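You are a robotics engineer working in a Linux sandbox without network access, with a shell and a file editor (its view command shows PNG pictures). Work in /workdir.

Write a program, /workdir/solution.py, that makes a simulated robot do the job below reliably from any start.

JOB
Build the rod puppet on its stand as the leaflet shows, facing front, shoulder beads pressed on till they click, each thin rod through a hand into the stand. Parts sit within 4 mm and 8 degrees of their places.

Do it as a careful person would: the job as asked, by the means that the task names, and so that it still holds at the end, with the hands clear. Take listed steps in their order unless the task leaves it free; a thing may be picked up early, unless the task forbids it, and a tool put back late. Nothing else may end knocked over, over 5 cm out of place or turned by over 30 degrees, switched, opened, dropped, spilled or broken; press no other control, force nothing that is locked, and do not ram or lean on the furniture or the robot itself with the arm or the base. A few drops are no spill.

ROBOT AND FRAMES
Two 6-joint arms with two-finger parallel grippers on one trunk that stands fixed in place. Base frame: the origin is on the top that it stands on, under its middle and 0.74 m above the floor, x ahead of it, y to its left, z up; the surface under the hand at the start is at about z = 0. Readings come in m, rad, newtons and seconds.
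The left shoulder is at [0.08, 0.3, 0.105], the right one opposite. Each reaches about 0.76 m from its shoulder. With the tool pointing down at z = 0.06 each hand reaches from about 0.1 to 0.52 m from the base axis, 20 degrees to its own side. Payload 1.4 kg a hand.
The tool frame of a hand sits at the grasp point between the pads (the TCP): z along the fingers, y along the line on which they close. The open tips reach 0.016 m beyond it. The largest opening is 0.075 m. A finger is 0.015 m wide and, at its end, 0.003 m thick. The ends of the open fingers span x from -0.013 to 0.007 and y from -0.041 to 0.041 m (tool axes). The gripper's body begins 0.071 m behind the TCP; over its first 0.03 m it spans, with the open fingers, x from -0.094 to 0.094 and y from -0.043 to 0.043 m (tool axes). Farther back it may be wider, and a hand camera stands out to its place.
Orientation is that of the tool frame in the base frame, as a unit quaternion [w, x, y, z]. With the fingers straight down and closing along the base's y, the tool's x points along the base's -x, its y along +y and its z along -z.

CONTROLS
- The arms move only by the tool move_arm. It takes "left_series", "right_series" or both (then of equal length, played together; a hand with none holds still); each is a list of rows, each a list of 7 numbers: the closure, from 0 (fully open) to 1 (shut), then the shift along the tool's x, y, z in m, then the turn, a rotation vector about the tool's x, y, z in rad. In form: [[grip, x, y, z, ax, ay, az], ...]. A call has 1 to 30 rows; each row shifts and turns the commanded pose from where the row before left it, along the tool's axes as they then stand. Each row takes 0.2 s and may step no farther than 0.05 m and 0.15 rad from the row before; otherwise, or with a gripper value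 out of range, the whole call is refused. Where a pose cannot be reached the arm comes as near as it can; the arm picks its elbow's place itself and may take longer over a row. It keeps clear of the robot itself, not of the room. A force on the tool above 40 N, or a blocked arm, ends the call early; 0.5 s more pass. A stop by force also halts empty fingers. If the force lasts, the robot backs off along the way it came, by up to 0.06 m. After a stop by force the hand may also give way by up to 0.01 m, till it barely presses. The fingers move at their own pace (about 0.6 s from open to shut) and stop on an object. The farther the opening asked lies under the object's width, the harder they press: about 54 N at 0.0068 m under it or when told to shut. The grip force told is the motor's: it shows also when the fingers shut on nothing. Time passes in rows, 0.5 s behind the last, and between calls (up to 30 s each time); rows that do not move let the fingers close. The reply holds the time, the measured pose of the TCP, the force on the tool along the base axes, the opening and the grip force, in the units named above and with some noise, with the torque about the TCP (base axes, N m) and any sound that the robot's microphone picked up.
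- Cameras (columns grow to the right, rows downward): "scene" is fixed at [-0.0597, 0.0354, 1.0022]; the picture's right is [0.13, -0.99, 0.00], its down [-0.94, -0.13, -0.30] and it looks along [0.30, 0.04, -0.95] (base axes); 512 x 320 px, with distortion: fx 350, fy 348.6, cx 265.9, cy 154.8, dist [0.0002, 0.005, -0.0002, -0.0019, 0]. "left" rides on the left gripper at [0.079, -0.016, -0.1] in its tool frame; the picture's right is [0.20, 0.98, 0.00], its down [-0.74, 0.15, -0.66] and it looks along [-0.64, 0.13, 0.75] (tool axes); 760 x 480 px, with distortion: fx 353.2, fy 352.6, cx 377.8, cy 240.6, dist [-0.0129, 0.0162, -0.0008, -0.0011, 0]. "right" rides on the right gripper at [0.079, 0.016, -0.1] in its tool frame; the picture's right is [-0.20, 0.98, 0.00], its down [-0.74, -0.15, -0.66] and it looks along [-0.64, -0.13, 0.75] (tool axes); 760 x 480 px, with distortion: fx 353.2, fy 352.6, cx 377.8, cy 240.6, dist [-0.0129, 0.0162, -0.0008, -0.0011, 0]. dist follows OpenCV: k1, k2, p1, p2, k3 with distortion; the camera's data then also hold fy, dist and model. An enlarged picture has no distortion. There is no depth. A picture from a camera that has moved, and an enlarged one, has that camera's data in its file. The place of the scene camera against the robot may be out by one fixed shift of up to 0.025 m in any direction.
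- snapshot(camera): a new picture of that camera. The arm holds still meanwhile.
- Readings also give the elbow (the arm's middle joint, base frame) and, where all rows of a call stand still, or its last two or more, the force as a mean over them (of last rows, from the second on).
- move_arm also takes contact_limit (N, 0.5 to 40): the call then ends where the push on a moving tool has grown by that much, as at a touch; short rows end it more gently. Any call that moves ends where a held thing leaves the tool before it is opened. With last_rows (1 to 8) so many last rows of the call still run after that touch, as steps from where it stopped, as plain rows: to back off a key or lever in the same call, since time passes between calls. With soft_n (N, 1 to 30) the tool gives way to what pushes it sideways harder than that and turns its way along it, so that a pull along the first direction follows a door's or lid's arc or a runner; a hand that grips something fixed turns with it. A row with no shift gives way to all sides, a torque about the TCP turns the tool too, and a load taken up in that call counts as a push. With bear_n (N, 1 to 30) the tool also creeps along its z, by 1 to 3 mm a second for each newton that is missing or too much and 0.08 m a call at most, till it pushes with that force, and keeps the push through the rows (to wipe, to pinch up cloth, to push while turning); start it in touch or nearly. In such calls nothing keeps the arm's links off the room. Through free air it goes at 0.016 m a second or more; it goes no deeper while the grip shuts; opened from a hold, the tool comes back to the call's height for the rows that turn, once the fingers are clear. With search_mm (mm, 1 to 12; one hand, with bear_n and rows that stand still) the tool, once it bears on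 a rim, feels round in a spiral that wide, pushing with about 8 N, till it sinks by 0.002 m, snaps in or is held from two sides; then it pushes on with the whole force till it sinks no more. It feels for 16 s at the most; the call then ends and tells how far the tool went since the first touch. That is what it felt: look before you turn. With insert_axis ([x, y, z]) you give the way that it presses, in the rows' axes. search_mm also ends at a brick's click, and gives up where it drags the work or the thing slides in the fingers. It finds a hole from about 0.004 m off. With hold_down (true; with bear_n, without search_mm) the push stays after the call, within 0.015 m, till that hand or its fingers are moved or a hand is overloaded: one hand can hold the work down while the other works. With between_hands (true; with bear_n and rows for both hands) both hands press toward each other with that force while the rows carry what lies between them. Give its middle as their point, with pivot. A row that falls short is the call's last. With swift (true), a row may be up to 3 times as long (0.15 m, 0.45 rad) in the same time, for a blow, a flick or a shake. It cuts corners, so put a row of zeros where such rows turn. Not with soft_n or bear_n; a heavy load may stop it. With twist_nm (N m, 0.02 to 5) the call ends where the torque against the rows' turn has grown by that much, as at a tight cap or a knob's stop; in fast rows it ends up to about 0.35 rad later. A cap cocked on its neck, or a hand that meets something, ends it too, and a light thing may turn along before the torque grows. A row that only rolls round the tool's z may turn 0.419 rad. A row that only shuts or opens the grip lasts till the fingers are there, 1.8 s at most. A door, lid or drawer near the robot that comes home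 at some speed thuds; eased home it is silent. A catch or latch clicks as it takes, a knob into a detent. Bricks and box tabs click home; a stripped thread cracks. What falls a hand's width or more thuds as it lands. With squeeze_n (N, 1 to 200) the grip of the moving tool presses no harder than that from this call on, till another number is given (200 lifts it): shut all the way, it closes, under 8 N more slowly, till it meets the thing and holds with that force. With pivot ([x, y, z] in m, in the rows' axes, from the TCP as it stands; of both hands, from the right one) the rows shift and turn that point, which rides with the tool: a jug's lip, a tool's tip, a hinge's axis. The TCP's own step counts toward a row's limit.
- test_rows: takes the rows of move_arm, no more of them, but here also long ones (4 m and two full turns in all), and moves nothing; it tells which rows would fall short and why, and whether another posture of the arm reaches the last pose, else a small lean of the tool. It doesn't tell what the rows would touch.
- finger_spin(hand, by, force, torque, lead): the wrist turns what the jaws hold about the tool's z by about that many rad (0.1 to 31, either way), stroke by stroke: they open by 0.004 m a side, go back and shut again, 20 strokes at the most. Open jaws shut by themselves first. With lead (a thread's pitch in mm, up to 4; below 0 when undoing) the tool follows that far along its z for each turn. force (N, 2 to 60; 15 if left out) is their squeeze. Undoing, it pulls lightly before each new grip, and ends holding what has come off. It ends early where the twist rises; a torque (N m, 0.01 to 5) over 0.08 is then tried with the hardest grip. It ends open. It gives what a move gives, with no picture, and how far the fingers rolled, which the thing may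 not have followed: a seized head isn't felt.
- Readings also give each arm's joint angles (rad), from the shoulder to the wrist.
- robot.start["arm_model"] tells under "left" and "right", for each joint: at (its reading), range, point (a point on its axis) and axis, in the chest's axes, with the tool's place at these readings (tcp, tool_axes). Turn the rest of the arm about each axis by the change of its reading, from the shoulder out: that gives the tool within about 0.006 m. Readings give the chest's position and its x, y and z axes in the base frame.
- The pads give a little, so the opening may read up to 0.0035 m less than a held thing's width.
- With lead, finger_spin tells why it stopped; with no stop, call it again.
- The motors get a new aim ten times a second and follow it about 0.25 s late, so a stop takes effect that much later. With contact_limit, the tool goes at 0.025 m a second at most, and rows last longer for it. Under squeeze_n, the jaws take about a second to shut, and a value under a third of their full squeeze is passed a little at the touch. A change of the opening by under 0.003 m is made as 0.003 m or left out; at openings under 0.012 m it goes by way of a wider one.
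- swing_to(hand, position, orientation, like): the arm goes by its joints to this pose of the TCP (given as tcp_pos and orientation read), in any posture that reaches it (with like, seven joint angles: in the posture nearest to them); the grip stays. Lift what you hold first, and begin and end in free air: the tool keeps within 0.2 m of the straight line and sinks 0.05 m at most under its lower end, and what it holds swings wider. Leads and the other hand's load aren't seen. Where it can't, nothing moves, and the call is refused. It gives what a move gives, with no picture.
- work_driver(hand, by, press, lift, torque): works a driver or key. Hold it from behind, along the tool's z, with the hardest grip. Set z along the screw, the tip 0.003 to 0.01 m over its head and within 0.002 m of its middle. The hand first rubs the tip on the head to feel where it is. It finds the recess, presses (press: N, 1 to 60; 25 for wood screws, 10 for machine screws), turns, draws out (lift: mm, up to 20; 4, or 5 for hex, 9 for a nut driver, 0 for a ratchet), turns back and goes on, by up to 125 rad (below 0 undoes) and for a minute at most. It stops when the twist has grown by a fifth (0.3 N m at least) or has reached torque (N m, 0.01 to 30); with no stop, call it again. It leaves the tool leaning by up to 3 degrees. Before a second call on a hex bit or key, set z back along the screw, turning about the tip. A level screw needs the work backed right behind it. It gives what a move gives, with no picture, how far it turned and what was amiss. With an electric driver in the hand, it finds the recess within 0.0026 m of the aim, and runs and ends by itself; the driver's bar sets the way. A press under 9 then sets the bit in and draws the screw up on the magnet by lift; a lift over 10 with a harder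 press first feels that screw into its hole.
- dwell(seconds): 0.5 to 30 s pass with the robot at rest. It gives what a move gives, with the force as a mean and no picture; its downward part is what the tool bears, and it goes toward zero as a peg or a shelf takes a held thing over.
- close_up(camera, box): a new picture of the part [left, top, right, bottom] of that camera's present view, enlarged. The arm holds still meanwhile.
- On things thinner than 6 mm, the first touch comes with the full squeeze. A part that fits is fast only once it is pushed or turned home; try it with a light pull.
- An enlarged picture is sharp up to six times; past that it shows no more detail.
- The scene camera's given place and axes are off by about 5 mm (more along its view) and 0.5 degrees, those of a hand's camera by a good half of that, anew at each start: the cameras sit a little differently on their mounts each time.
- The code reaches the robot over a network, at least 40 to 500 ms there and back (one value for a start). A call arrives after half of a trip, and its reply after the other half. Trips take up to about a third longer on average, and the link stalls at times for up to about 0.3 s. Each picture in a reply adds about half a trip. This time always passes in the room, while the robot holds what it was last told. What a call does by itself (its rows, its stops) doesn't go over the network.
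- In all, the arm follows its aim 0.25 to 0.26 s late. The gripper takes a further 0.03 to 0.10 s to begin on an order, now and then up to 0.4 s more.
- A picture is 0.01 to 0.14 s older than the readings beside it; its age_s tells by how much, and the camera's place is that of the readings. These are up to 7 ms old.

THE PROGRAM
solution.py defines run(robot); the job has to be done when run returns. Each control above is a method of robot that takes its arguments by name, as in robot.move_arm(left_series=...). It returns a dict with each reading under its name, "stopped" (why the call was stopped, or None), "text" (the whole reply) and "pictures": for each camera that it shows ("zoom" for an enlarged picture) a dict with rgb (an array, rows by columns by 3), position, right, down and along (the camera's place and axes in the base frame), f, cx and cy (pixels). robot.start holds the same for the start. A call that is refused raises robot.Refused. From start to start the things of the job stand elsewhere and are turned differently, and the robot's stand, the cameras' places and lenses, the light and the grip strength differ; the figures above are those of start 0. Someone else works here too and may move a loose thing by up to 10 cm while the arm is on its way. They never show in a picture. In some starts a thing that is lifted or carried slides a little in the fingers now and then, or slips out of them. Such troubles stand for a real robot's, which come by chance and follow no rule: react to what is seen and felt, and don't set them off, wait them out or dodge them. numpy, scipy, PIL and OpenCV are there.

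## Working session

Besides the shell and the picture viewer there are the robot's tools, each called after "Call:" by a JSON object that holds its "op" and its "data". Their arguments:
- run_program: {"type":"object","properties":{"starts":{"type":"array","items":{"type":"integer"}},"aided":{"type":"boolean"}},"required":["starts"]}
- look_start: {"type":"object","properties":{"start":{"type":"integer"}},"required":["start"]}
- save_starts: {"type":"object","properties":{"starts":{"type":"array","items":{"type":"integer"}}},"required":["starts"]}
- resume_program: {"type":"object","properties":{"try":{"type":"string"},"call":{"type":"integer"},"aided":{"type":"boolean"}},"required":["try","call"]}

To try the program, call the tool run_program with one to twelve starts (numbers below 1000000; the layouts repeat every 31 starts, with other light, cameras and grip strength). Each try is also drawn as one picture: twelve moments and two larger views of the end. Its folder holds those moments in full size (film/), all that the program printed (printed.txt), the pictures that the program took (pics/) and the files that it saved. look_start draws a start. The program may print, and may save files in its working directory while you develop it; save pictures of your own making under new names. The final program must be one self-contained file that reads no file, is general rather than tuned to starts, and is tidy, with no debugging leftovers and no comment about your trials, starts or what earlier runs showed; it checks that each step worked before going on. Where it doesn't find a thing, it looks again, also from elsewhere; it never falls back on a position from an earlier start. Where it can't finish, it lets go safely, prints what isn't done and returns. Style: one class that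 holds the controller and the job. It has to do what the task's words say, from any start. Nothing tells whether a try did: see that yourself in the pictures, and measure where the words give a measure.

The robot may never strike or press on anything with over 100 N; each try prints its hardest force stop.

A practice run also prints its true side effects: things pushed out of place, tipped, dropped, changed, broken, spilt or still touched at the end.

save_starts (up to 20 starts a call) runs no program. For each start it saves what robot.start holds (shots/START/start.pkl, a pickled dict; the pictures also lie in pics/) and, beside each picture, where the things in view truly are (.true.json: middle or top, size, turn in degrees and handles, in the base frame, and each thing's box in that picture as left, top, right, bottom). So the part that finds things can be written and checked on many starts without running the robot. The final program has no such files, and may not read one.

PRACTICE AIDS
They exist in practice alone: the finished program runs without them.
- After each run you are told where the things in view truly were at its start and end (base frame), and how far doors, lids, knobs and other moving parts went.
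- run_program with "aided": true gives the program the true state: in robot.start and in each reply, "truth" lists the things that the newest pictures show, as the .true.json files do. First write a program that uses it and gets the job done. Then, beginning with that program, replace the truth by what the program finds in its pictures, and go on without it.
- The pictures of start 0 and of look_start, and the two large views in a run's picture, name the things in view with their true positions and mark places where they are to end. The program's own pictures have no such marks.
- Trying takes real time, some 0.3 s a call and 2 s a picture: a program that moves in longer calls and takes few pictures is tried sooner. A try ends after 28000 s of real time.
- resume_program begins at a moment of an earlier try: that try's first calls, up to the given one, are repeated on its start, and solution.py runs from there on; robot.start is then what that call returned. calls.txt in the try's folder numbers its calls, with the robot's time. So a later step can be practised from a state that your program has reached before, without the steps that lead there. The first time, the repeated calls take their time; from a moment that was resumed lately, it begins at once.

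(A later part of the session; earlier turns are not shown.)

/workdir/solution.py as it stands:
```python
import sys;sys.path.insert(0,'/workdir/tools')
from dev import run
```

```bash
cd /workdir && ls && cp -r src tmp/src_030 && cat tools/build.sh && tools/build.sh /workdir/solution.py && wc solution.py && OPENBLAS_NUM_THREADS=1 python -c "import solution; print(solution.run)"
```

```text
pics
runs
shots
solution.py
src
start0
tmp
tools
#!/bin/bash
# build.sh [out]: concatenates src into one file
python - "${1:-/workdir/tmp/final.py}" <<'P'
import glob,sys
open(sys.argv[1],'w').write('\n\n'.join(open(f).read().strip('\n')+'\n' for f in sorted(glob.glob('/workdir/src/*.py'))))
P
  2466  16315 133177 solution.py
<function run at 0x7f2616a465c0>
```

```bash
cd /workdir && wc -l src/*.py && sed -n 1,420p src/k_job.py
```

```text
   282 src/a_geometry.py
   132 src/b_parts.py
   208 src/c_fitting.py
   112 src/d_table.py
   126 src/e_finding.py
   134 src/f_arm.py
   155 src/g_planning.py
   153 src/h_choosing.py
  1148 src/k_job.py
  2450 total
# ---------------------------------------------------------------- the job

# High postures of the left arm, close to its base, from which its camera overlooks the table.
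LOOKOUTS = np.array([(-0.38, -0.5, 1.7, 1.45, 0, 0), (-0.65, -0.3, 1.7, 1.4, 0.5, 1.8), (-0.7, -0.3, 1.6, 1.45, 0.1, 0.7),
                     (-0.2, -0.5, 1.7, 1.4, 0.3, -1.8), (-0.1, -0.5, 1.7, 1.4, -0.3, -1.9), (-0.4, -0.3, 1.5, 1.4, -0.4, -1.7),
                     (-0.7, -0.3, 1.6, 1.4, -0.3, -1.6)])
FOLDED = np.array([0, -0.6, 1.75, 1.45, 0, 0])
LOOSE_PARTS = ["skirt", "torso", "head", "crown", "sash", "collar", "first bead", "second bead"]
COLUMN = ("main rod", "skirt", "sash", "collar")
DETOUR = 3
MOST_DARING = 20


class Setback(Exception):
    """A step did not work as it should."""


class Missing(Setback):
    """A thing is not where it was taken to be."""

    def __init__(self, thing, trouble):
        super().__init__(f"the {thing.kind} {trouble}")
        self.thing = thing


def turned_to(frame, yaw):
    """A nearly upright frame, spun about its own axis to face this way."""
    return frame @ upright(0, 0, yaw - yaw_of(frame))


def spiral(count):
    """The count-th of some level offsets that spread out evenly from zero."""
    return np.sqrt(max(count, 0)) * np.array([np.cos(2.4 * count), np.sin(2.4 * count), 0])


def entry_height(name):
    """How far above its seat a part first meets the puppet."""
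    return 108 if STEPS[name].kind == "thin rod" else STEPS[name].depth


def plan_of(cost, arm, name, grip, start, spot=None, turn=None):
    """A way to take the named thing: to fit it, to stand it on a spot, or to turn a part with it."""
    return Record(cost=cost, arm=arm, name=name, grip=grip, start=start, spot=spot, turn=turn)


class PuppetBuilder:
    def __init__(self, robot):
        self.robot = robot
        self.body = [Record(shape=form, pose=np.eye(4)) for form in (MAST, PLATES)]
        self.things, self.last_seen, self.room, self.balance = {}, {}, list(self.body), {}
        self.chart, self.chance = np.zeros(MAP_SIZE, np.float32), np.random.default_rng(0)
        self.stored, self.lifted, self.built = set(HOLDER_OF), set(), []
        self.arms = [Record(side=side, footing=np.eye(4), offsets=np.zeros(6), calibration=np.zeros(18), mount_spread=4,
                            sightings=[], closure=0.0, held=None, hover=0, width=WIDEST, bias=np.zeros(6),
                            shunned=[], daring=0, stops=0, attempts=0)
                     for side in SIDES]
        self.clicked = False
        self.take_readings(robot.start)
        for arm in self.arms:
            arm.lens = pinhole(robot.start["pictures"][arm.side])
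            arm.mount = arm.given_mount = invert(arm.tool) @ arm.lens.pose
            arm.command, arm.lookouts = arm.joints, LOOKOUTS * np.where([1, 0, 0, 0, 1, 1], SIDES[arm.side], 1)
            arm.rest = arm.lookouts[0]
            arm.turret = Record(shape=TURRET, pose=shift(arm_base(arm.side) * [1, 1, 0]))
        self.scene = self.view_of("scene", robot.start["pictures"]["scene"])
        self.scene.error = 0.5

    # ------------------------------------------------------------ moving

    def take_readings(self, reply):
        for arm in self.arms:
            w, x, y, z = reply[arm.side + "_orientation"]
            tool = pose(Rotation.from_quat([x, y, z, w]).as_matrix(), 1000 * np.array(reply[arm.side + "_tcp_pos"]))
            arm.joints, arm.opening = solve_joints(arm.side, tool), 1000 * reply[arm.side + "_opening"]
            self.correct(arm, np.zeros(3))
        self.clicked |= any(sound in reply["text"].partition("heard:")[2] for sound in ("snap", "click"))
        return reply

    def other(self, arm):
        return self.arms[arm is self.arms[0]]

    def play(self, arm, postures, slack=0.12):
        """Commands the postures in turn, each in as few rows as will do."""
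        path = np.array([arm.command, *postures])
        tools = link_frames(arm.side, path)[3]
        steps = np.array([to_step(invert(a) @ b) for a, b in zip(tools, tools[1:])])
        splits = 1 + np.maximum(length(steps[:, :3]) / 48, length(steps[:, 3:]) / 0.145).astype(int)
        path = [joints for a, b, count in zip(path, path[1:], splits) for joints in np.linspace(a, b, count + 1)[1:]]
        for first in range(0, len(path), 30):
            part = np.array([arm.command, *path[first:first + 30]])
            tools = link_frames(arm.side, part)[3]
            rows = [[arm.closure, *(to_step(invert(a) @ b) / [1000, 1000, 1000, 1, 1, 1]).tolist()]
                    for a, b in zip(tools, tools[1:])]
            reply = self.take_readings(self.robot.move_arm(**{arm.side + "_series": rows}))
            arm.command = part[-1]
            if reply["stopped"] or "out of reach" in reply["text"] or np.abs(arm.command - arm.joints).max() > slack:
                arm.command, arm.stops = arm.joints, arm.stops + 1
                arm.shunned.append(arm.joints)
                raise Setback(f"the {arm.side} arm was stopped")

    def regain(self, arm, q):
        """Commands a posture close by outright. The rows build on the last command, which may have strayed."""
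        tool, sign = link_frames(arm.side, q)[3], SIDES[arm.side]
        x, y, z, w = Rotation.from_matrix(tool[:3, :3]).as_quat()
        like = np.array([-sign * q[0], q[1], 0, q[2], q[3], sign * q[4] + np.pi / 2, -sign * q[5]])
        with contextlib.suppress(self.robot.Refused):
            self.take_readings(self.robot.swing_to(hand=arm.side, position=(tool[:3, 3] / 1000).tolist(),
                                                   orientation=[w, x, y, z], like=like.tolist()))
            arm.command, arm.bias = q, np.zeros(6)

    def sweep(self, arm, corners, stride=45):
        """Moves by the joints through the postures, easing in and out."""
        corners = np.array([arm.command, *corners])
        far = np.r_[0, np.cumsum(length(np.diff(corners, axis=0) * np.maximum(JOINT_LEVER, 330)))]
        count = int(np.ceil(far[-1] / stride)) + 4
        paces = np.minimum(np.minimum(np.arange(count) + 1, count - np.arange(count)) / 4, 1)
        self.play(arm, [[np.interp(there, far, angles) for angles in corners.T]
                        for there in np.cumsum([*paces, 0]) / paces.sum() * far[-1]])

    def glide(self, arm, tool, pace=5.0, learning=0.3):
        """Moves the tool on a straight line, leading each joint by the lag that its friction causes."""
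        start, step = arm.joints, to_step(invert(arm.tool) @ tool)
        shares = np.linspace(0, 1, 2 + int(max(length(step[:3]), 150 * length(step[3:])) / pace))
        path = joints_for(arm, np.array([arm.tool @ from_step(step * share) for share in shares]))
        if joint_room(path).min() < min(-0.02, joint_room(start) - 0.005):
            raise Setback(f"the {arm.side} arm does not reach that far")
        change = path[-1] - start
        path += np.outer(shares, sparing_change(arm, change, arm.grip[:3, 3] if arm.held else PAD) - change)
        lag, friction = joint_lags(arm, path[-1])
        speeds = np.diff(path, axis=0) * (np.ptp(path, axis=0) > 0.001)
        leads = lag + np.sign(speeds) * friction
        commands = path[1:] + leads + 0.19 * np.clip(speeds, -0.02, 0.02)
        self.play(arm, [start + (lag + 3 * leads[0]) / 4, *commands, commands[-1]])
        arm.bias = arm.bias + learning * np.clip(path[-1] - arm.joints, -0.008, 0.008) * (speeds[-1] != 0)

    def creep(self, arm, tool, allowances):
        """Moves the tool slowly to a pose, once for each allowance, until it is that near. Tells whether it is."""
        for allowed in allowances:
            self.glide(arm, tool, 3)
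            if length((arm.tool - tool)[:3, 3]) < allowed:
                return True
        return False

    def around(self, *left_out):
        return self.room + [thing for thing in self.things.values() if all(thing is not other for other in left_out)]

    def obstacles(self, arm, *left_out):
        other = self.other(arm)
        return self.around(arm.held, *left_out) + [other.turret] + arm_things(other, other.joints, other.opening)

    def travel(self, arm, goal, also=()):
        """Takes an arm to a posture by a way that keeps clear of everything, the more so if it has been stopped."""
        things = self.obstacles(arm) + list(also)
        load = apply(arm.grip, thing_balls(arm.held)) if arm.held else ()

        def gap_of(joints, enough):
            return arm_clearance(arm, joints, arm.opening, things, enough, load)

        for gap in range(28 + 15 * min(arm.stops, 2), 0, -15):
            if way := find_way(arm.joints, goal, gap_of, gap):
                break
        else:
            arm.shunned.append(goal)
            raise Setback(f"the {arm.side} arm finds no clear way")
        self.regain(arm, arm.joints + joint_lags(arm, arm.joints)[0] - arm.bias)
        (lag, friction), arm.hover = joint_lags(arm, goal), 0
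        self.sweep(arm, [*way[:-1], goal + lag + friction * np.tanh((goal - [arm.joints, *way][-2]) / 0.02)])
        arm.hover = arm.tool[2, 3]

    def visit(self, choices, also=()):
        """Takes an arm to the best of some postures (merit, arm, joints) that it can get to. Gives that arm, or None."""
        for _, arm, joints in sorted(choices, key=lambda choice: -choice[0])[:5]:
            with contextlib.suppress(Setback):
                self.travel(arm, joints, also)
                return arm
        return None

    def withdraw(self, arm):
        """Draws a hand straight up to the height from which it went down."""
        low = arm.tool
        for rise in np.arange(arm.hover - low[2, 3], 5, -25)[::-1]:
            self.glide(arm, shift(rise * UP) @ low, learning=0)

    def park(self):
        """Takes the arms that hold nothing to their places of rest, whichever can go first."""
        for arm in self.arms + self.arms[:1]:
            with contextlib.suppress(Setback):
                if not arm.held and np.abs(arm.joints - arm.rest).max() > 0.05:
                    self.travel(arm, arm.rest)

    def open_to(self, arm, opening):
        arm.closure = float(np.clip(1 - opening / WIDEST, 0, 1))
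        self.play(arm, [arm.joints + joint_lags(arm, arm.joints)[0]] * 3)

    # ------------------------------------------------------------ seeing

    def view_of(self, camera, picture):
        view = pinhole(picture)
        view.camera, view.postures = camera, [(arm.joints, arm.opening) for arm in self.arms]
        view.balance = self.balance[camera] if camera in self.balance else table_colour([view])
        return view

    def add_robot(self, view):
        """Notes in a view what the robot itself hides."""
        view.robot = list(self.body)
        for arm, posture in zip(self.arms, view.postures):
            view.robot += arm_things(arm, *posture)
            if arm.side == view.camera:
                view.robot[-1].pose = view.pose @ invert(arm.mount)
        grid = pixel_grid(view, 8)
        hidden = hit_things(view.robot, view.pose[:3, 3], sight_lines(view, grid).reshape(-1, 3))[2] >= 0
        view.unhidden = 1 - hidden.reshape(grid.shape[:2]).astype(np.float32)
        return view

    def locate(self, arm, view):
        """Places a hand camera's view by the table's grain where that shows, else by the arm's joints."""
        view.pose = tool_at(arm, view.joints) @ arm.mount
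        view.located = locate_view(view, self.chart, (8, 3) if len(arm.sightings) > 6 else (70, 10, 3))
        view.error = 0.3 if view.located else 1.2
        if view.located:
            view.sighting = Record(**{**vars(view), "rgb": None})
            arm.sightings.append(view.sighting)
            calibrate(arm)
            self.trim(arm, view)

    def trim(self, arm, view):
        """Takes out what is left of the tool's error near a located view, as far as that view can be trusted."""
        tool = invert(arm.mount)[:3, 3]
        slopes = view.pose[:3, :3] @ np.c_[np.eye(3), np.cross(np.eye(3), tool).T]
        trust = np.linalg.inv(np.eye(3) + slopes @ view.doubt @ slopes.T / 0.4 ** 2)
        self.correct(arm, trust @ (apply(view.pose, tool) - tool_at(arm, view.joints)[:3, 3]))

    def correct(self, arm, error):
        """Notes that an arm, with its load, lies this far from where it was taken to be."""
        arm.footing = shift(error) @ arm.footing
        arm.tool = tool_at(arm, arm.joints)
        if arm.held:
            arm.held.pose = arm.tool @ arm.grip

    def snapshot(self, arm):
        view = self.view_of(arm.side, self.robot.snapshot(camera=arm.side)["pictures"][arm.side])
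        view.joints = arm.joints
        self.locate(arm, view)
        return self.add_robot(view)

    def enlarge(self, view, pixel, zoom):
        half = np.array(view.size) / zoom / 2
        pixel = np.clip(pixel, half, view.size - half)
        reply = self.robot.close_up(camera=view.camera, box=[int(round(v)) for v in (*(pixel - half), *(pixel + half))])
        part = self.view_of(view.camera, reply["pictures"]["zoom"])
        part.pose, part.error = view.pose, view.error
        return self.add_robot(part)

    def scan_table(self):
        """Enlarged views of the scene camera that together cover the table before the robot."""
        self.scene.rgb = self.robot.snapshot(camera="scene")["pictures"]["scene"]["rgb"]
        zoom = np.clip(1.2 * length(self.scene.pose[:3, 3] - (300, 0, 0)) / self.scene.f, 2, 6)
        grid = pixel_grid(self.scene, 2)
        near = (np.abs(on_level(self.scene, grid)[..., :2] - TABLE_MIDDLE) < TABLE_REACH).all(-1)
        pixels = grid[ndimage.binary_opening(near & (likeness(self.scene, grid, TABLE) > 0.3))]
        tile = 0.96 * np.array(self.scene.size) / zoom
        tiles, counts = np.unique((pixels - pixels.min(0)) // tile, axis=0, return_counts=True)
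        return [self.enlarge(self.scene, pixels.min(0) + (index + 0.5) * tile, zoom)
                for index in tiles[counts * 4 > 0.06 * tile.prod()]]

    def level_scene(self):
        """Corrects the scene camera's tilt and height, so that the hands' views agree best with its map."""
        given = self.scene.pose
        sightings = [(s, s.pose, on_level(s, s.pixels), project(self.scene, s.places))
                     for arm in self.arms for s in arm.sightings]

        def errors(change):
            tilt = rotation([change[0] / 1000, change[1] / 1000, 0])
            self.scene.pose, gaps = pose(tilt @ given[:3, :3], given[:3, 3] + change[2] * UP), [change / 10]
            for sighting, first, places, pixels in sightings:
                sighting.places = on_level(self.scene, pixels)
                sighting.pose = shift((sighting.places - places).mean(0)) @ first
                gaps.append(np.arcsinh(solve_view(sighting, sighting.pose, 30).ravel() / 0.4))
            return np.concatenate(gaps + [calibrate(arm) for arm in self.arms if arm.sightings])

        change = np.zeros(3)
        for _ in range(2):
            gaps = errors(change)
            change -= np.linalg.lstsq(np.array([errors(change + step) - gaps for step in 2 * np.eye(3)]).T / 2, gaps)[0]
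        errors(change)

    def survey(self):
        """Raises both arms, maps the table and calibrates the arms against that map. Gives the views."""
        for arm in self.arms:
            self.sweep(arm, [arm.joints - [0, 0.6, 0, 0, 0, 0]])
            self.regain(arm, arm.joints)
            self.sweep(arm, arm.lookouts[:1])
        tiles, views = self.scan_table(), []
        self.balance["scene"] = table_colour(tiles)
        for tile in tiles:
            tile.balance = self.balance["scene"]
            extend_map(self.chart, tile, 0.3)
        for arm in self.arms:
            seen = []
            for lookout in np.roll(arm.lookouts, -1, 0):
                self.sweep(arm, [lookout])
                seen.append(self.snapshot(arm))
            self.balance[arm.side] = table_colour(seen)
            mount = find_fingertips(seen, arm.given_mount, arm.opening)
            if mount is not None:
                arm.given_mount, arm.mount_spread = mount, 0.1
            views += [(arm, view) for view in seen]
        self.level_scene()
        self.chart[:] = 0
        for tile in tiles:
            tile.pose = self.scene.pose
            extend_map(self.chart, tile, 0.3)
        views.sort(key=lambda entry: -len(entry[1].pixels) * entry[1].located)
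        for arm, view in 2 * views:
            view.balance = self.balance[arm.side]
            if view.located:
                arm.sightings = [s for s in arm.sightings if s is not view.sighting]
            self.locate(arm, view)
            if view.located:
                extend_map(self.chart, view, 0.6)
        if min(len(arm.sightings) for arm in self.arms) < 3:
            raise Setback("a hand's camera does not find its place on the table")
        return [self.add_robot(view) for view in tiles + [view for _, view in views]]

    def outlook(self, camera, postures, point, reach):
        """What an enlarged picture of a point's surroundings would be like, with the arms in these postures."""
        robot = [part for arm, joints in zip(self.arms, postures) for part in arm_things(arm, joints, arm.opening)]
        view = Record(**{**vars(self.scene), "robot": robot})
        for arm, joints in zip(self.arms, postures):
            if arm.side == camera:
                vars(view).update(vars(arm.lens), camera=camera, error=1.2, pose=tool_at(arm, joints) @ arm.mount)
        zoom = np.clip(view.size[1] / (2 * reach) * length(point - view.pose[:3, 3]) / view.f, 1.5, 6)
        half = np.array(view.size) / zoom / 2
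        pixel = np.clip(project(view, point), half, view.size - half)
        return Record(**{**vars(view), "f": view.f * zoom, "centre": (view.centre - pixel + half) * zoom,
                         "order": (view, pixel, zoom)})

    def observe(self, spots, reach, wanted, scouts, also=()):
        """Enlarged views that show some spots (thing, point, radius) well enough. The scouts may move to get them.

        What shows only through the bore of a held part does not count, as a small shift would hide it."""
        others, views, known = self.around(), [], np.zeros((len(spots), 3, 3))
        others += [Record(shape=PLUG, pose=arm.held.pose) for arm in self.arms if arm.held and foot_radius(arm.held.kind) > 10]
        point = np.mean([at for _, at, _ in spots], 0)

        def option(camera, joints=None):
            postures = [joints if arm.side == camera and joints is not None else arm.joints for arm in self.arms]
            view = self.outlook(camera, postures, point, reach)
            gain = np.array([edge_knowledge(thing, view, others, at, radius) for thing, at, radius in spots])
            return Record(order=view.order, gain=gain)

        def take(choice):
            views.append(self.enlarge(*choice.order))
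            known[:] += choice.gain

        for choice in sorted(map(option, [*SIDES, "scene"]), key=lambda choice: vagueness(choice.gain)):
            if vagueness(known) > 0.6 * wanted and vagueness(known + choice.gain) < 0.88 * vagueness(known):
                take(choice)
        for _ in range(2):
            if vagueness(known) < wanted:
                break
            choices = [(-vagueness(known + option(arm.side, joints).gain) - 0.01 * length(joints - arm.joints), arm, joints)
                       for arm in scouts
                       for joints in viewpoints(arm, point, self.obstacles(arm) + list(also), 0.7, self.chance)[:120:2 * len(scouts)]]
            if scout := self.visit(choices):
                take(option(scout.side))
        return views

    # ------------------------------------------------------------ finding

    def free_room(self, places):
        """How far places on the table lie from everything known, and from the border of the working area."""
        points = np.c_[np.reshape(places, (-1, 2)), np.full(len(places), 10)]
        things = self.around() + [arm.turret for arm in self.arms]
        gaps = np.min([gap_to_shape(thing.shape, apply(invert(thing.pose), points)) for thing in things], 0)
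        if "stand" not in self.things:
            return np.minimum(gaps, 400 - length(points[:, :2] - TABLE_MIDDLE))
        local = apply(invert(self.things["stand"].pose), points)[:, :2]
        return np.minimum(gaps, np.minimum(local - WORK_LOW, WORK_HIGH - local).min(1))

    def find(self, name, views):
        """Looks for a thing in the views and notes it. Gives the likeliest fit, good enough or not.

        A part that has been lifted may have fallen over, or back into its holder. Such a part, and one that seems
        to be far from where it was last seen, had better be seen from close by."""
        kind, others, best = STEPS[name].kind if name in STEPS else name, self.around(), None
        enough, places = 0.22 if name in STEPS else 0.4, []

        def strayed(frame):
            middle = apply(frame, SHAPES[kind].middle)
            return length((middle - self.last_seen.get(name, middle))[:2]) > 130

        if HOLDER_OF.get(name) in self.things:
            places.append(self.slot_of(name))
        for rest in ways_of_resting(name, name in self.lifted):
            frames = likely_poses(kind, rest, views)
            rooms = self.free_room([apply(frame, SHAPES[kind].middle)[:2] for frame in frames])
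            for far in (False, True):
                free = [frame for frame, room in zip(frames, rooms) if room > 5 and strayed(frame) == far]
                places += free[:4 if name in STEPS else 10]
        for frame in places:
            trial = try_pose(kind, frame, views, others, self.stored)
            close = max(scale_at(view, middle_of(trial)) for view in views) > 1.6
            trial.trust = trial.merit * (1 if close else (1 - 0.4 * strayed(frame)) * (0.3 if name in self.lifted else 1))
            best = trial if not best or trial.trust > best.trust else best
            if best.trust > enough + (0.3 if name in self.lifted else 0.12):
                break
        if best and best.trust > enough:
            self.things[name], parts = best, contents(best, self.stored)
            self.things.update(parts)
            fit(list(parts.values()), best_views(views, middle_of(best), 6), self.around())
            if name in HOLDER_OF and is_upright(best.pose):
                self.stored.add(name)
        return best

    def lay_out_room(self, views):
        """Finds the stand, notes what is fixed around it, and picks a place of rest for each arm."""
        for arm in self.arms:
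            arm.turret.pose = arm.footing @ arm.turret.pose
        left, right = (arm.turret.pose[:3, 3] for arm in self.arms)
```

Call:
{"op": "run_program", "data": {"starts": [27,28,29,30,208,78,83,102,112,129,138,150]}}

```text
start 27: the program ran to its end; ended at 1360 s after 817 calls; force stops 0; side effects: none; picture: runs/030_start27/film.png
truly, at the start (base frame, m): thick main rod middle [0.401, -0.183, 0.101], turned -108.0 degrees; batik puppet skirt middle [0.123, 0.004, 0.039], turned 171.0 degrees; red sash ring middle [0.324, 0.185, 0.007], turned 43.0 degrees; green puppet torso middle [0.34, 0.466, 0.027], turned -1.0 degrees; blue collar middle [0.397, 0.218, 0.006], turned 12.0 degrees; white-faced puppet head middle [0.241, 0.134, 0.036], turned -114.0 degrees; gold puppet crown middle [0.413, 0.405, 0.021], turned 105.0 degrees; red-cuffed puppet arm middle [0.185, -0.141, 0.054], turned -76.0 degrees; thin hand rod middle [0.377, -0.257, 0.07], turned -108.0 degrees; blue-cuffed puppet arm middle [0.207, -0.23, 0.054], turned -77.0 degrees; thin hand rod middle [0.355, -0.324, 0.07], turned -108.0 degrees; rod holder middle [0.373, -0.253, 0.013], turned -108.0 degrees; red paint tin middle [0.604, -0.388, 0.025], turned -99.0 degrees; arm holder middle [0.205, -0.183, 0.042], turned -76.0 degrees; puppet leaflet middle [0.621, -0.026, 0.133], turned -99.0 degrees
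truly, at the end (base frame, m): batik puppet skirt middle [0.345, 0.019, 0.065], turned -100.0 degrees; red sash ring middle [0.345, 0.019, 0.111], turned 80.0 degrees; green puppet torso middle [0.345, 0.019, 0.144], turned -100.0 degrees; blue collar middle [0.345, 0.018, 0.174], turned -32.0 degrees; white-faced puppet head middle [0.349, 0.018, 0.216], turned -100.0 degrees; gold puppet crown middle [0.346, 0.018, 0.261], turned 36.0 degrees; red-cuffed puppet arm middle [0.33, 0.058, 0.133], turned -103.0 degrees; thin hand rod middle [0.309, 0.066, 0.07], turned -119.0 degrees; blue-cuffed puppet arm middle [0.318, -0.013, 0.133], turned -99.0 degrees; thin hand rod middle [0.295, -0.012, 0.07], turned -70.0 degrees; red shoulder bead middle [0.35, 0.047, 0.171], turned 89.0 degrees; red shoulder bead middle [0.34, -0.01, 0.171], turned -101.0 degrees; arm holder middle [0.206, -0.183, 0.042], turned -76.0 degrees; rod holder middle [0.373, -0.253, 0.013], turned -108.0 degrees

start 28: the simulator could not run this start; take another

start 29: the program ran to its end; ended at 1545 s after 741 calls; force stops 0; side effects: none; picture: runs/030_start29/film.png
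truly, at the start (base frame, m): thick main rod middle [0.38, -0.423, 0.101], turned -89.0 degrees; batik puppet skirt middle [0.211, -0.192, 0.039], turned 63.0 degrees; blue collar middle [0.549, 0.066, 0.006], turned 84.0 degrees; white-faced puppet head middle [0.371, 0.181, 0.036], turned 57.0 degrees; gold puppet crown middle [0.438, 0.117, 0.021], turned 142.0 degrees; red-cuffed puppet arm middle [0.195, -0.333, 0.054], turned -112.0 degrees; thin hand rod middle [0.381, -0.501, 0.07], turned -89.0 degrees; thin hand rod middle [0.382, -0.571, 0.07], turned -89.0 degrees; puppet leaflet middle [0.62, -0.231, 0.133], turned -98.0 degrees; rod holder middle [0.376, -0.498, 0.013], turned -89.0 degrees; arm holder middle [0.186, -0.379, 0.042], turned -112.0 degrees; folded yellow t-shirt middle [0.374, 0.649, 0.031], turned -98.0 degrees; folded yellow t-shirt middle [0.382, 0.649, 0.01], turned -101.0 degrees; red paint tin middle [0.604, -0.6, 0.025], turned -99.0 degrees; white paint tin middle [0.568, -0.662, 0.025], turned -59.0 degrees
truly, at the end (base frame, m): batik puppet skirt middle [0.347, -0.194, 0.065], turned 54.0 degrees; red sash ring middle [0.347, -0.194, 0.111], turned -150.0 degrees; green puppet torso middle [0.346, -0.193, 0.144], turned -102.0 degrees; blue collar middle [0.347, -0.194, 0.174], turned 64.0 degrees; white-faced puppet head middle [0.349, -0.194, 0.216], turned -100.0 degrees; gold puppet crown middle [0.346, -0.194, 0.261], turned 114.0 degrees; red-cuffed puppet arm middle [0.332, -0.154, 0.133], turned -101.0 degrees; thin hand rod middle [0.309, -0.147, 0.07], turned -60.0 degrees; blue-cuffed puppet arm middle [0.318, -0.225, 0.133], turned -97.0 degrees; thin hand rod middle [0.295, -0.225, 0.07], turned -38.0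 degrees; arm holder middle [0.186, -0.38, 0.042], turned -113.0 degrees; rod holder middle [0.376, -0.498, 0.013], turned -89.0 degrees

start 30: the program ran to its end; ended at 1660 s after 798 calls; force stops 0; side effects: none; picture: runs/030_start30/film.png
truly, at the start (base frame, m): thick main rod middle [0.392, -0.166, 0.101], turned -99.0 degrees; batik puppet skirt middle [0.2, 0.135, 0.039], turned 168.0 degrees; red sash ring middle [0.245, 0.233, 0.007], turned 134.0 degrees; green puppet torso middle [0.489, 0.215, 0.027], turned -100.0 degrees; blue collar middle [0.477, 0.401, 0.006], turned 142.0 degrees; white-faced puppet head middle [0.353, 0.417, 0.036], turned -121.0 degrees; gold puppet crown middle [0.334, 0.334, 0.021], turned 35.0 degrees; red-cuffed puppet arm middle [0.217, -0.104, 0.054], turned -96.0 degrees; thin hand rod middle [0.379, -0.243, 0.07], turned -99.0 degrees; blue-cuffed puppet arm middle [0.207, -0.195, 0.054], turned -97.0 degrees; thin hand rod middle [0.368, -0.312, 0.07], turned -99.0 degrees; red shoulder bead middle [0.309, -0.403, 0.008], turned -136.0 degrees; rod holder middle [0.375, -0.239, 0.013], turned -99.0 degrees; red paint tin middle [0.604, -0.388, 0.025], turned -99.0 degrees; arm holder middle [0.221, -0.151, 0.042], turned -96.0 degrees; puppet leaflet middle [0.621, -0.026, 0.133], turned -99.0 degrees
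truly, at the end (base frame, m): batik puppet skirt middle [0.346, 0.019, 0.065], turned -132.0 degrees; red sash ring middle [0.346, 0.019, 0.111], turned 55.0 degrees; green puppet torso middle [0.346, 0.019, 0.144], turned -101.0 degrees; blue collar middle [0.345, 0.019, 0.174], turned 63.0 degrees; white-faced puppet head middle [0.348, 0.019, 0.216], turned -99.0 degrees; gold puppet crown middle [0.345, 0.019, 0.261], turned -74.0 degrees; red-cuffed puppet arm middle [0.331, 0.058, 0.133], turned -101.0 degrees; thin hand rod middle [0.31, 0.065, 0.07], turned -110.0 degrees; blue-cuffed puppet arm middle [0.318, -0.013, 0.132], turned -98.0 degrees; thin hand rod middle [0.296, -0.014, 0.07], turned -59.0 degrees; red shoulder bead middle [0.34, -0.01, 0.171], turned -90.0 degrees; rod holder middle [0.375, -0.239, 0.013], turned -99.0 degrees; arm holder middle [0.223, -0.151, 0.042], turned -96.0 degrees

start 208: the program ran to its end; ended at 1465 s after 784 calls; force stops 0; side effects: none; picture: runs/030_start208/film.png
truly, at the start (base frame, m): thick main rod middle [0.367, -0.29, 0.101], turned -114.0 degrees; batik puppet skirt middle [0.394, 0.102, 0.039], turned 91.0 degrees; red sash ring middle [0.299, 0.084, 0.007], turned -29.0 degrees; green puppet torso middle [0.48, 0.179, 0.027], turned -35.0 degrees; blue collar middle [0.194, 0.129, 0.006], turned 86.0 degrees; white-faced puppet head middle [0.37, 0.233, 0.036], turned -123.0 degrees; gold puppet crown middle [0.316, 0.395, 0.021], turned -1.0 degrees; red-cuffed puppet arm middle [0.282, -0.229, 0.054], turned -117.0 degrees; thin hand rod middle [0.336, -0.361, 0.07], turned -114.0 degrees; blue-cuffed puppet arm middle [0.24, -0.311, 0.054], turned -118.0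 degrees; thin hand rod middle [0.308, -0.425, 0.07], turned -114.0 degrees; rod holder middle [0.332, -0.357, 0.013], turned -114.0 degrees; arm holder middle [0.269, -0.274, 0.042], turned -117.0 degrees; red paint tin middle [0.604, -0.459, 0.025], turned -99.0 degrees; puppet leaflet middle [0.621, -0.097, 0.133], turned -99.0 degrees; white paint tin middle [0.568, -0.52, 0.025], turned -59.0 degrees
truly, at the end (base frame, m): batik puppet skirt middle [0.346, -0.052, 0.065], turned 52.0 degrees; red sash ring middle [0.346, -0.052, 0.111], turned -38.0 degrees; green puppet torso middle [0.346, -0.052, 0.144], turned -98.0 degrees; blue collar middle [0.346, -0.052, 0.174], turned 158.0 degrees; white-faced puppet head middle [0.349, -0.052, 0.216], turned -99.0 degrees; gold puppet crown middle [0.346, -0.051, 0.261], turned -19.0 degrees; red-cuffed puppet arm middle [0.33, -0.013, 0.133], turned -101.0 degrees; blue-cuffed puppet arm middle [0.319, -0.084, 0.133], turned -97.0 degrees; thin hand rod middle [0.296, -0.084, 0.07], turned -40.0 degrees; arm holder middle [0.27, -0.274, 0.042], turned -117.0 degrees; rod holder middle [0.333, -0.357, 0.013], turned -114.0 degrees

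start 78: the program ran to its end; ended at 1268 s after 776 calls; force stops 0; side effects: none; picture: runs/030_start78/film.png
truly, at the start (base frame, m): thick main rod middle [0.508, -0.173, 0.101], turned -48.0 degrees; batik puppet skirt middle [0.298, 0.222, 0.039], turned 41.0 degrees; red sash ring middle [0.291, 0.141, 0.007], turned 158.0 degrees; green puppet torso middle [0.137, 0.226, 0.027], turned -80.0 degrees; blue collar middle [-0.092, 0.057, 0.006], turned -77.0 degrees; white-faced puppet head middle [0.194, 0.131, 0.036], turned 25.0 degrees; gold puppet crown middle [0.227, 0.375, 0.021], turned 149.0 degrees; red-cuffed puppet arm middle [0.416, -0.2, 0.054], turned -87.0 degrees; thin hand rod middle [0.56, -0.23, 0.07], turned -48.0 degrees; blue-cuffed puppet arm middle [0.42, -0.292, 0.054], turned -88.0 degrees; thin hand rod middle [0.607, -0.281, 0.07], turned -48.0 degrees; red shoulder bead middle [0.389, -0.358, 0.008], turned -23.0 degrees; red shoulder bead middle [0.54, -0.37, 0.008], turned 73.0 degrees; arm holder middle [0.427, -0.246, 0.042], turned -87.0 degrees; rod holder middle [0.554, -0.231, 0.013], turned -48.0 degrees; puppet leaflet middle [0.558, 0.12, 0.133], turned -54.0 degrees
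truly, at the end (base frame, m): batik puppet skirt middle [0.331, -0.042, 0.065], turned 47.0 degrees; red sash ring middle [0.331, -0.042, 0.111], turned -155.0 degrees; green puppet torso middle [0.33, -0.042, 0.144], turned -55.0 degrees; blue collar middle [0.33, -0.042, 0.174], turned -63.0 degrees; white-faced puppet head middle [0.332, -0.041, 0.216], turned -56.0 degrees; gold puppet crown middle [0.329, -0.043, 0.261], turned 2.0 degrees; red-cuffed puppet arm middle [0.292, -0.024, 0.133], turned -58.0 degrees; thin hand rod middle [0.271, -0.034, 0.07], turned -34.0 degrees; blue-cuffed puppet arm middle [0.334, -0.084, 0.133], turned -52.0 degrees; thin hand rod middle [0.318, -0.101, 0.07], turned -4.0 degrees; red shoulder bead middle [0.313, -0.018, 0.171], turned 11.0 degrees; arm holder middle [0.428, -0.246, 0.042], turned -87.0 degrees

start 83: the program ran to its end; ended at 1585 s after 867 calls; force stops 0; side effects: none; picture: runs/030_start83/film.png
truly, at the start (base frame, m): thick main rod middle [0.503, -0.286, 0.101], turned -59.0 degrees; batik puppet skirt middle [0.139, 0.183, 0.039], turned -110.0 degrees; red sash ring middle [0.191, -0.089, 0.007], turned 129.0 degrees; green puppet torso middle [0.305, 0.052, 0.027], turned -85.0 degrees; blue collar middle [0.178, 0.041, 0.006], turned 10.0 degrees; white-faced puppet head middle [0.02, 0.126, 0.036], turned 51.0 degrees; gold puppet crown middle [0.205, -0.18, 0.021], turned -167.0 degrees; red-cuffed puppet arm middle [0.385, -0.35, 0.054], turned -87.0 degrees; thin hand rod middle [0.543, -0.352, 0.07], turned -59.0 degrees; blue-cuffed puppet arm middle [0.389, -0.442, 0.054], turned -88.0 degrees; thin hand rod middle [0.579, -0.412, 0.07], turned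 -59.0 degrees; red shoulder bead middle [0.389, -0.546, 0.008], turned 124.0 degrees; red shoulder bead middle [0.494, -0.593, 0.008], turned 76.0 degrees; arm holder middle [0.396, -0.395, 0.042], turned -87.0 degrees; puppet leaflet middle [0.558, 0.02, 0.133], turned -54.0 degrees; rod holder middle [0.537, -0.353, 0.013], turned -59.0 degrees
truly, at the end (base frame, m): batik puppet skirt middle [0.331, -0.142, 0.065], turned 167.0 degrees; red sash ring middle [0.332, -0.141, 0.111], turned 37.0 degrees; green puppet torso middle [0.332, -0.141, 0.144], turned -55.0 degrees; blue collar middle [0.332, -0.141, 0.174], turned 4.0 degrees; white-faced puppet head middle [0.334, -0.139, 0.216], turned -54.0 degrees; gold puppet crown middle [0.332, -0.14, 0.261], turned 117.0 degrees; red-cuffed puppet arm middle [0.293, -0.124, 0.133], turned -55.0 degrees; thin hand rod middle [0.273, -0.135, 0.07], turned -34.0 degrees; blue-cuffed puppet arm middle [0.335, -0.184, 0.133], turned -52.0 degrees; thin hand rod middle [0.319, -0.201, 0.07], turned 6.0 degrees; red shoulder bead middle [0.315, -0.117, 0.171], turned 149.0 degrees; red shoulder bead middle [0.348, -0.165, 0.171], turned 151.0 degrees; arm holder middle [0.397, -0.395, 0.042], turned -87.0 degrees; rod holder middle [0.538, -0.352, 0.013], turned -59.0 degrees

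start 102: the program ran to its end; ended at 1433 s after 815 calls; force stops 0; side effects: none; picture: runs/030_start102/film.png
truly, at the start (base frame, m): thick main rod middle [0.511, -0.246, 0.101], turned -57.0 degrees; batik puppet skirt middle [0.252, 0.134, 0.039], turned 11.0 degrees; red sash ring middle [0.001, 0.149, 0.007], turned 91.0 degrees; green puppet torso middle [0.215, -0.205, 0.027], turned -23.0 degrees; blue collar middle [0.129, -0.115, 0.006], turned -30.0 degrees; white-faced puppet head middle [0.115, 0.02, 0.036], turned -112.0 degrees; gold puppet crown middle [0.179, 0.195, 0.021], turned -97.0 degrees; red-cuffed puppet arm middle [0.289, -0.4, 0.054], turned -22.0 degrees; thin hand rod middle [0.553, -0.311, 0.07], turned -57.0 degrees; blue-cuffed puppet arm middle [0.374, -0.435, 0.054], turned -22.0 degrees; thin hand rod middle [0.591, -0.369, 0.07], turned -57.0 degrees; red shoulder bead middle [0.456, -0.524, 0.008], turned 28.0 degrees; red shoulder bead middle [0.472, -0.486, 0.008], turned 41.0 degrees; arm holder middle [0.335, -0.409, 0.042], turned -22.0 degrees; rod holder middle [0.547, -0.311, 0.013], turned -57.0 degrees; puppet leaflet middle [0.558, 0.02, 0.133], turned -54.0 degrees
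truly, at the end (base frame, m): thick main rod middle [0.332, -0.142, 0.101], turned -28.0 degrees; batik puppet skirt middle [0.331, -0.143, 0.065], turned -62.0 degrees; red sash ring middle [0.331, -0.142, 0.111], turned -42.0 degrees; green puppet torso middle [0.332, -0.142, 0.144], turned -54.0 degrees; blue collar middle [0.332, -0.142, 0.174], turned -34.0 degrees; white-faced puppet head middle [0.335, -0.141, 0.216], turned -55.0 degrees; gold puppet crown middle [0.332, -0.142, 0.261], turned -151.0 degrees; red-cuffed puppet arm middle [0.293, -0.126, 0.133], turned -55.0 degrees; thin hand rod middle [0.272, -0.136, 0.07], turned -33.0 degrees; blue-cuffed puppet arm middle [0.335, -0.184, 0.133], turned -54.0 degrees; thin hand rod middle [0.318, -0.2, 0.07], turned -12.0 degrees; red shoulder bead middle [0.349, -0.166, 0.171], turned 30.0 degrees; red shoulder bead middle [0.315, -0.119, 0.171], turned 82.0 degrees; arm holder middle [0.335, -0.409, 0.042], turned -22.0 degrees

start 112: the program ran to its end; ended at 1418 s after 780 calls; force stops 0; side effects: none; picture: runs/030_start112/film.png
truly, at the start (base frame, m): thick main rod middle [0.371, -0.4, 0.101], turned -116.0 degrees; batik puppet skirt middle [0.366, -0.007, 0.039], turned 8.0 degrees; red sash ring middle [0.445, 0.234, 0.007], turned 25.0 degrees; green puppet torso middle [0.474, 0.101, 0.027], turned -47.0 degrees; blue collar middle [0.158, -0.15, 0.006], turned -21.0 degrees; white-faced puppet head middle [0.235, 0.157, 0.036], turned -34.0 degrees; gold puppet crown middle [0.352, 0.121, 0.021], turned 14.0 degrees; red-cuffed puppet arm middle [0.173, -0.342, 0.054], turned -115.0 degrees; thin hand rod middle [0.352, -0.468, 0.07], turned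 -113.0 degrees; blue-cuffed puppet arm middle [0.134, -0.426, 0.054], turned -115.0 degrees; thin hand rod middle [0.324, -0.532, 0.07], turned -113.0 degrees; red shoulder bead middle [0.198, -0.536, 0.008], turned 88.0 degrees; red shoulder bead middle [0.169, -0.581, 0.008], turned -120.0 degrees; arm holder middle [0.162, -0.388, 0.042], turned -115.0 degrees; rod holder middle [0.348, -0.463, 0.013], turned -113.0 degrees; folded yellow t-shirt middle [0.374, 0.649, 0.031], turned -98.0 degrees
truly, at the end (base frame, m): batik puppet skirt middle [0.346, -0.194, 0.065], turned -53.0 degrees; red sash ring middle [0.346, -0.194, 0.111], turned 7.0 degrees; green puppet torso middle [0.346, -0.194, 0.144], turned -101.0 degrees; blue collar middle [0.346, -0.194, 0.174], turned 20.0 degrees; white-faced puppet head middle [0.348, -0.195, 0.216], turned -99.0 degrees; gold puppet crown middle [0.345, -0.195, 0.261], turned -25.0 degrees; red-cuffed puppet arm middle [0.331, -0.155, 0.133], turned -101.0 degrees; thin hand rod middle [0.309, -0.147, 0.07], turned -80.0 degrees; blue-cuffed puppet arm middle [0.318, -0.226, 0.133], turned -97.0 degrees; thin hand rod middle [0.295, -0.227, 0.07], turned -38.0 degrees; red shoulder bead middle [0.34, -0.222, 0.171], turned 178.0 degrees; red shoulder bead middle [0.351, -0.165, 0.171], turned -20.0 degrees; arm holder middle [0.163, -0.387, 0.042], turned -115.0 degrees; rod holder middle [0.348, -0.463, 0.013], turned -113.0 degrees; folded yellow t-shirt middle [0.374, 0.649, 0.031], turned -98.0 degrees; folded yellow t-shirt middle [0.382, 0.649, 0.01], turned -101.0 degrees

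start 129: the program ran to its end; ended at 1284 s after 744 calls; force stops 0; side effects: none; picture: runs/030_start129/film.png
truly, at the start (base frame, m): thick main rod middle [0.499, -0.148, 0.101], turned -65.0 degrees; batik puppet skirt middle [0.22, 0.08, 0.039], turned -76.0 degrees; red sash ring middle [0.211, -0.088, 0.007], turned -105.0 degrees; green puppet torso middle [0.311, 0.204, 0.027], turned 80.0 degrees; blue collar middle [0.253, -0.202, 0.006], turned -145.0 degrees; white-faced puppet head middle [0.177, 0.179, 0.036], turned -15.0 degrees; gold puppet crown middle [0.038, 0.138, 0.021], turned 169.0 degrees; red-cuffed puppet arm middle [0.412, -0.267, 0.054], turned -83.0 degrees; thin hand rod middle [0.533, -0.218, 0.07], turned -65.0 degrees; blue-cuffed puppet arm middle [0.423, -0.358, 0.054], turned -84.0 degrees; thin hand rod middle [0.563, -0.282, 0.07], turned -65.0 degrees; red shoulder bead middle [0.477, -0.469, 0.008], turned -62.0 degrees; arm holder middle [0.426, -0.311, 0.042], turned -83.0 degrees; rod holder middle [0.527, -0.218, 0.013], turned -65.0 degrees; puppet leaflet middle [0.558, 0.12, 0.133], turned -54.0 degrees; white paint tin middle [0.82, -0.216, 0.025], turned -14.0 degrees
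truly, at the end (base frame, m): thick main rod middle [0.331, -0.042, 0.101], turned -43.0 degrees; batik puppet skirt middle [0.331, -0.043, 0.065], turned -10.0 degrees; red sash ring middle [0.331, -0.042, 0.111], turned -50.0 degrees; green puppet torso middle [0.33, -0.043, 0.144], turned -54.0 degrees; blue collar middle [0.33, -0.043, 0.174], turned -168.0 degrees; white-faced puppet head middle [0.332, -0.04, 0.216], turned -53.0 degrees; gold puppet crown middle [0.329, -0.042, 0.261], turned 97.0 degrees; red-cuffed puppet arm middle [0.291, -0.025, 0.133], turned -57.0 degrees; thin hand rod middle [0.271, -0.036, 0.07], turned -55.0 degrees; blue-cuffed puppet arm middle [0.334, -0.085, 0.133], turned -52.0 degrees; thin hand rod middle [0.319, -0.101, 0.07], turned -24.0 degrees; red shoulder bead middle [0.347, -0.066, 0.171], turned 10.0 degrees; red shoulder bead middle [0.313, -0.019, 0.171], turned -45.0 degrees; arm holder middle [0.427, -0.312, 0.042], turned -83.0 degrees

start 138: the program ran to its end; ended at 1617 s after 859 calls; force stops 0; side effects: none; picture: runs/030_start138/film.png
truly, at the start (base frame, m): thick main rod middle [0.407, -0.205, 0.101], turned -122.0 degrees; batik puppet skirt middle [0.171, 0.381, 0.039], turned 121.0 degrees; red sash ring middle [0.189, 0.127, 0.007], turned 172.0 degrees; green puppet torso middle [0.573, 0.329, 0.027], turned 45.0 degrees; blue collar middle [0.236, 0.215, 0.006], turned -115.0 degrees; white-faced puppet head middle [0.44, 0.242, 0.036], turned -139.0 degrees; gold puppet crown middle [0.341, 0.232, 0.021], turned -168.0 degrees; red-cuffed puppet arm middle [0.156, -0.085, 0.054], turned -102.0 degrees; thin hand rod middle [0.365, -0.271, 0.07], turned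 -122.0 degrees; blue-cuffed puppet arm middle [0.136, -0.175, 0.054], turned -103.0 degrees; thin hand rod middle [0.328, -0.33, 0.07], turned -122.0 degrees; rod holder middle [0.362, -0.266, 0.013], turned -122.0 degrees; red paint tin middle [0.604, -0.388, 0.025], turned -99.0 degrees; white paint tin middle [0.568, -0.449, 0.025], turned -59.0 degrees; arm holder middle [0.155, -0.132, 0.042], turned -102.0 degrees; puppet leaflet middle [0.621, -0.026, 0.133], turned -99.0 degrees
truly, at the end (base frame, m): batik puppet skirt middle [0.345, 0.019, 0.065], turned -29.0 degrees; red sash ring middle [0.345, 0.019, 0.111], turned 112.0 degrees; green puppet torso middle [0.345, 0.019, 0.144], turned -98.0 degrees; blue collar middle [0.345, 0.02, 0.174], turned -64.0 degrees; white-faced puppet head middle [0.347, 0.019, 0.216], turned -100.0 degrees; gold puppet crown middle [0.345, 0.02, 0.261], turned 113.0 degrees; red-cuffed puppet arm middle [0.329, 0.058, 0.133], turned -100.0 degrees; thin hand rod middle [0.308, 0.066, 0.07], turned -80.0 degrees; blue-cuffed puppet arm middle [0.318, -0.014, 0.133], turned -96.0 degrees; thin hand rod middle [0.295, -0.015, 0.07], turned -80.0 degrees; red shoulder bead middle [0.349, 0.048, 0.171], turned -118.0 degrees; rod holder middle [0.362, -0.266, 0.013], turned -122.0 degrees; arm holder middle [0.156, -0.133, 0.042], turned -102.0 degrees

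start 150: the program ran to its end; ended at 1717 s after 941 calls; force stops 0; side effects: none; picture: runs/030_start150/film.png
truly, at the start (base frame, m): thick main rod middle [0.379, -0.133, 0.101], turned -98.0 degrees; batik puppet skirt middle [0.422, 0.254, 0.039], turned -6.0 degrees; red sash ring middle [0.46, 0.469, 0.007], turned 2.0 degrees; green puppet torso middle [0.346, 0.504, 0.027], turned -105.0 degrees; blue collar middle [0.208, 0.086, 0.006], turned 142.0 degrees; white-faced puppet head middle [0.271, 0.172, 0.036], turned 138.0 degrees; gold puppet crown middle [0.333, 0.336, 0.021], turned 53.0 degrees; red-cuffed puppet arm middle [0.133, -0.045, 0.054], turned -103.0 degrees; thin hand rod middle [0.368, -0.21, 0.07], turned -98.0 degrees; blue-cuffed puppet arm middle [0.112, -0.134, 0.054], turned -103.0 degrees; thin hand rod middle [0.358, -0.28, 0.07], turned -98.0 degrees; rod holder middle [0.363, -0.207, 0.013], turned -98.0 degrees; white paint tin middle [0.568, -0.379, 0.025], turned -59.0 degrees; red paint tin middle [0.604, -0.318, 0.025], turned -99.0 degrees; puppet leaflet middle [0.614, 0.042, 0.133], turned -98.0 degrees; arm holder middle [0.131, -0.091, 0.042], turned -103.0 degrees
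truly, at the end (base frame, m): batik puppet skirt middle [0.346, 0.09, 0.065], turned 64.0 degrees; red sash ring middle [0.345, 0.09, 0.111], turned -47.0 degrees; green puppet torso middle [0.345, 0.09, 0.144], turned -100.0 degrees; blue collar middle [0.346, 0.09, 0.174], turned 110.0 degrees; white-faced puppet head middle [0.348, 0.089, 0.216], turned -100.0 degrees; gold puppet crown middle [0.345, 0.09, 0.261], turned 52.0 degrees; red-cuffed puppet arm middle [0.331, 0.129, 0.133], turned -103.0 degrees; thin hand rod middle [0.309, 0.137, 0.07], turned -42.0 degrees; blue-cuffed puppet arm middle [0.318, 0.058, 0.133], turned -99.0 degrees; thin hand rod middle [0.295, 0.058, 0.07], turned -69.0 degrees; red shoulder bead middle [0.341, 0.061, 0.171], turned 140.0 degrees; red shoulder bead middle [0.35, 0.118, 0.171], turned 130.0 degrees; rod holder middle [0.363, -0.208, 0.013], turned -98.0 degrees; arm holder middle [0.132, -0.092, 0.042], turned -103.0 degrees; white paint tin middle [0.568, -0.379, 0.025], turned -59.0 degrees
```

```bash
cd /workdir && for d in runs/030_start*; do echo "== $d"; ls $d | tr '\n' ' '; echo; echo "printed: $(cat $d/printed.txt 2>/dev/null | head -5)"; grep -ciE "snap[^s]|click" $d/calls.txt; grep -iE "thud|left the tool|slid|stopp|crack" $d/calls.txt | cut -c1-200; done; head -5 runs/030_start27/calls.txt; grep -i heard runs/030_start27/calls.txt | cut -c1-220
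```

```text
== runs/030_start102
calls.txt film film.png pics printed.txt solution.py 
printed: 
0
== runs/030_start112
calls.txt film film.png pics printed.txt solution.py 
printed: 
0
== runs/030_start129
calls.txt film film.png pics printed.txt solution.py 
printed: 
0
== runs/030_start138
calls.txt film film.png pics printed.txt solution.py 
printed: 
0
== runs/030_start150
calls.txt film film.png pics printed.txt solution.py 
printed: 
0
== runs/030_start208
calls.txt film film.png pics printed.txt solution.py 
printed: 
0
== runs/030_start27
calls.txt film film.png pics printed.txt solution.py 
printed: 
0
== runs/030_start29
calls.txt film film.png pics printed.txt solution.py 
printed: 
0
== runs/030_start30
calls.txt film film.png pics printed.txt solution.py 
printed: 
0
== runs/030_start78
calls.txt film film.png pics printed.txt solution.py 
printed: 
0
== runs/030_start83
calls.txt film film.png pics printed.txt solution.py 
printed: 
0
1 2.8 s move_arm
2 3.6 s swing_to
3 6.4 s move_arm
4 9.2 s move_arm
5 10.0 s swing_to
```

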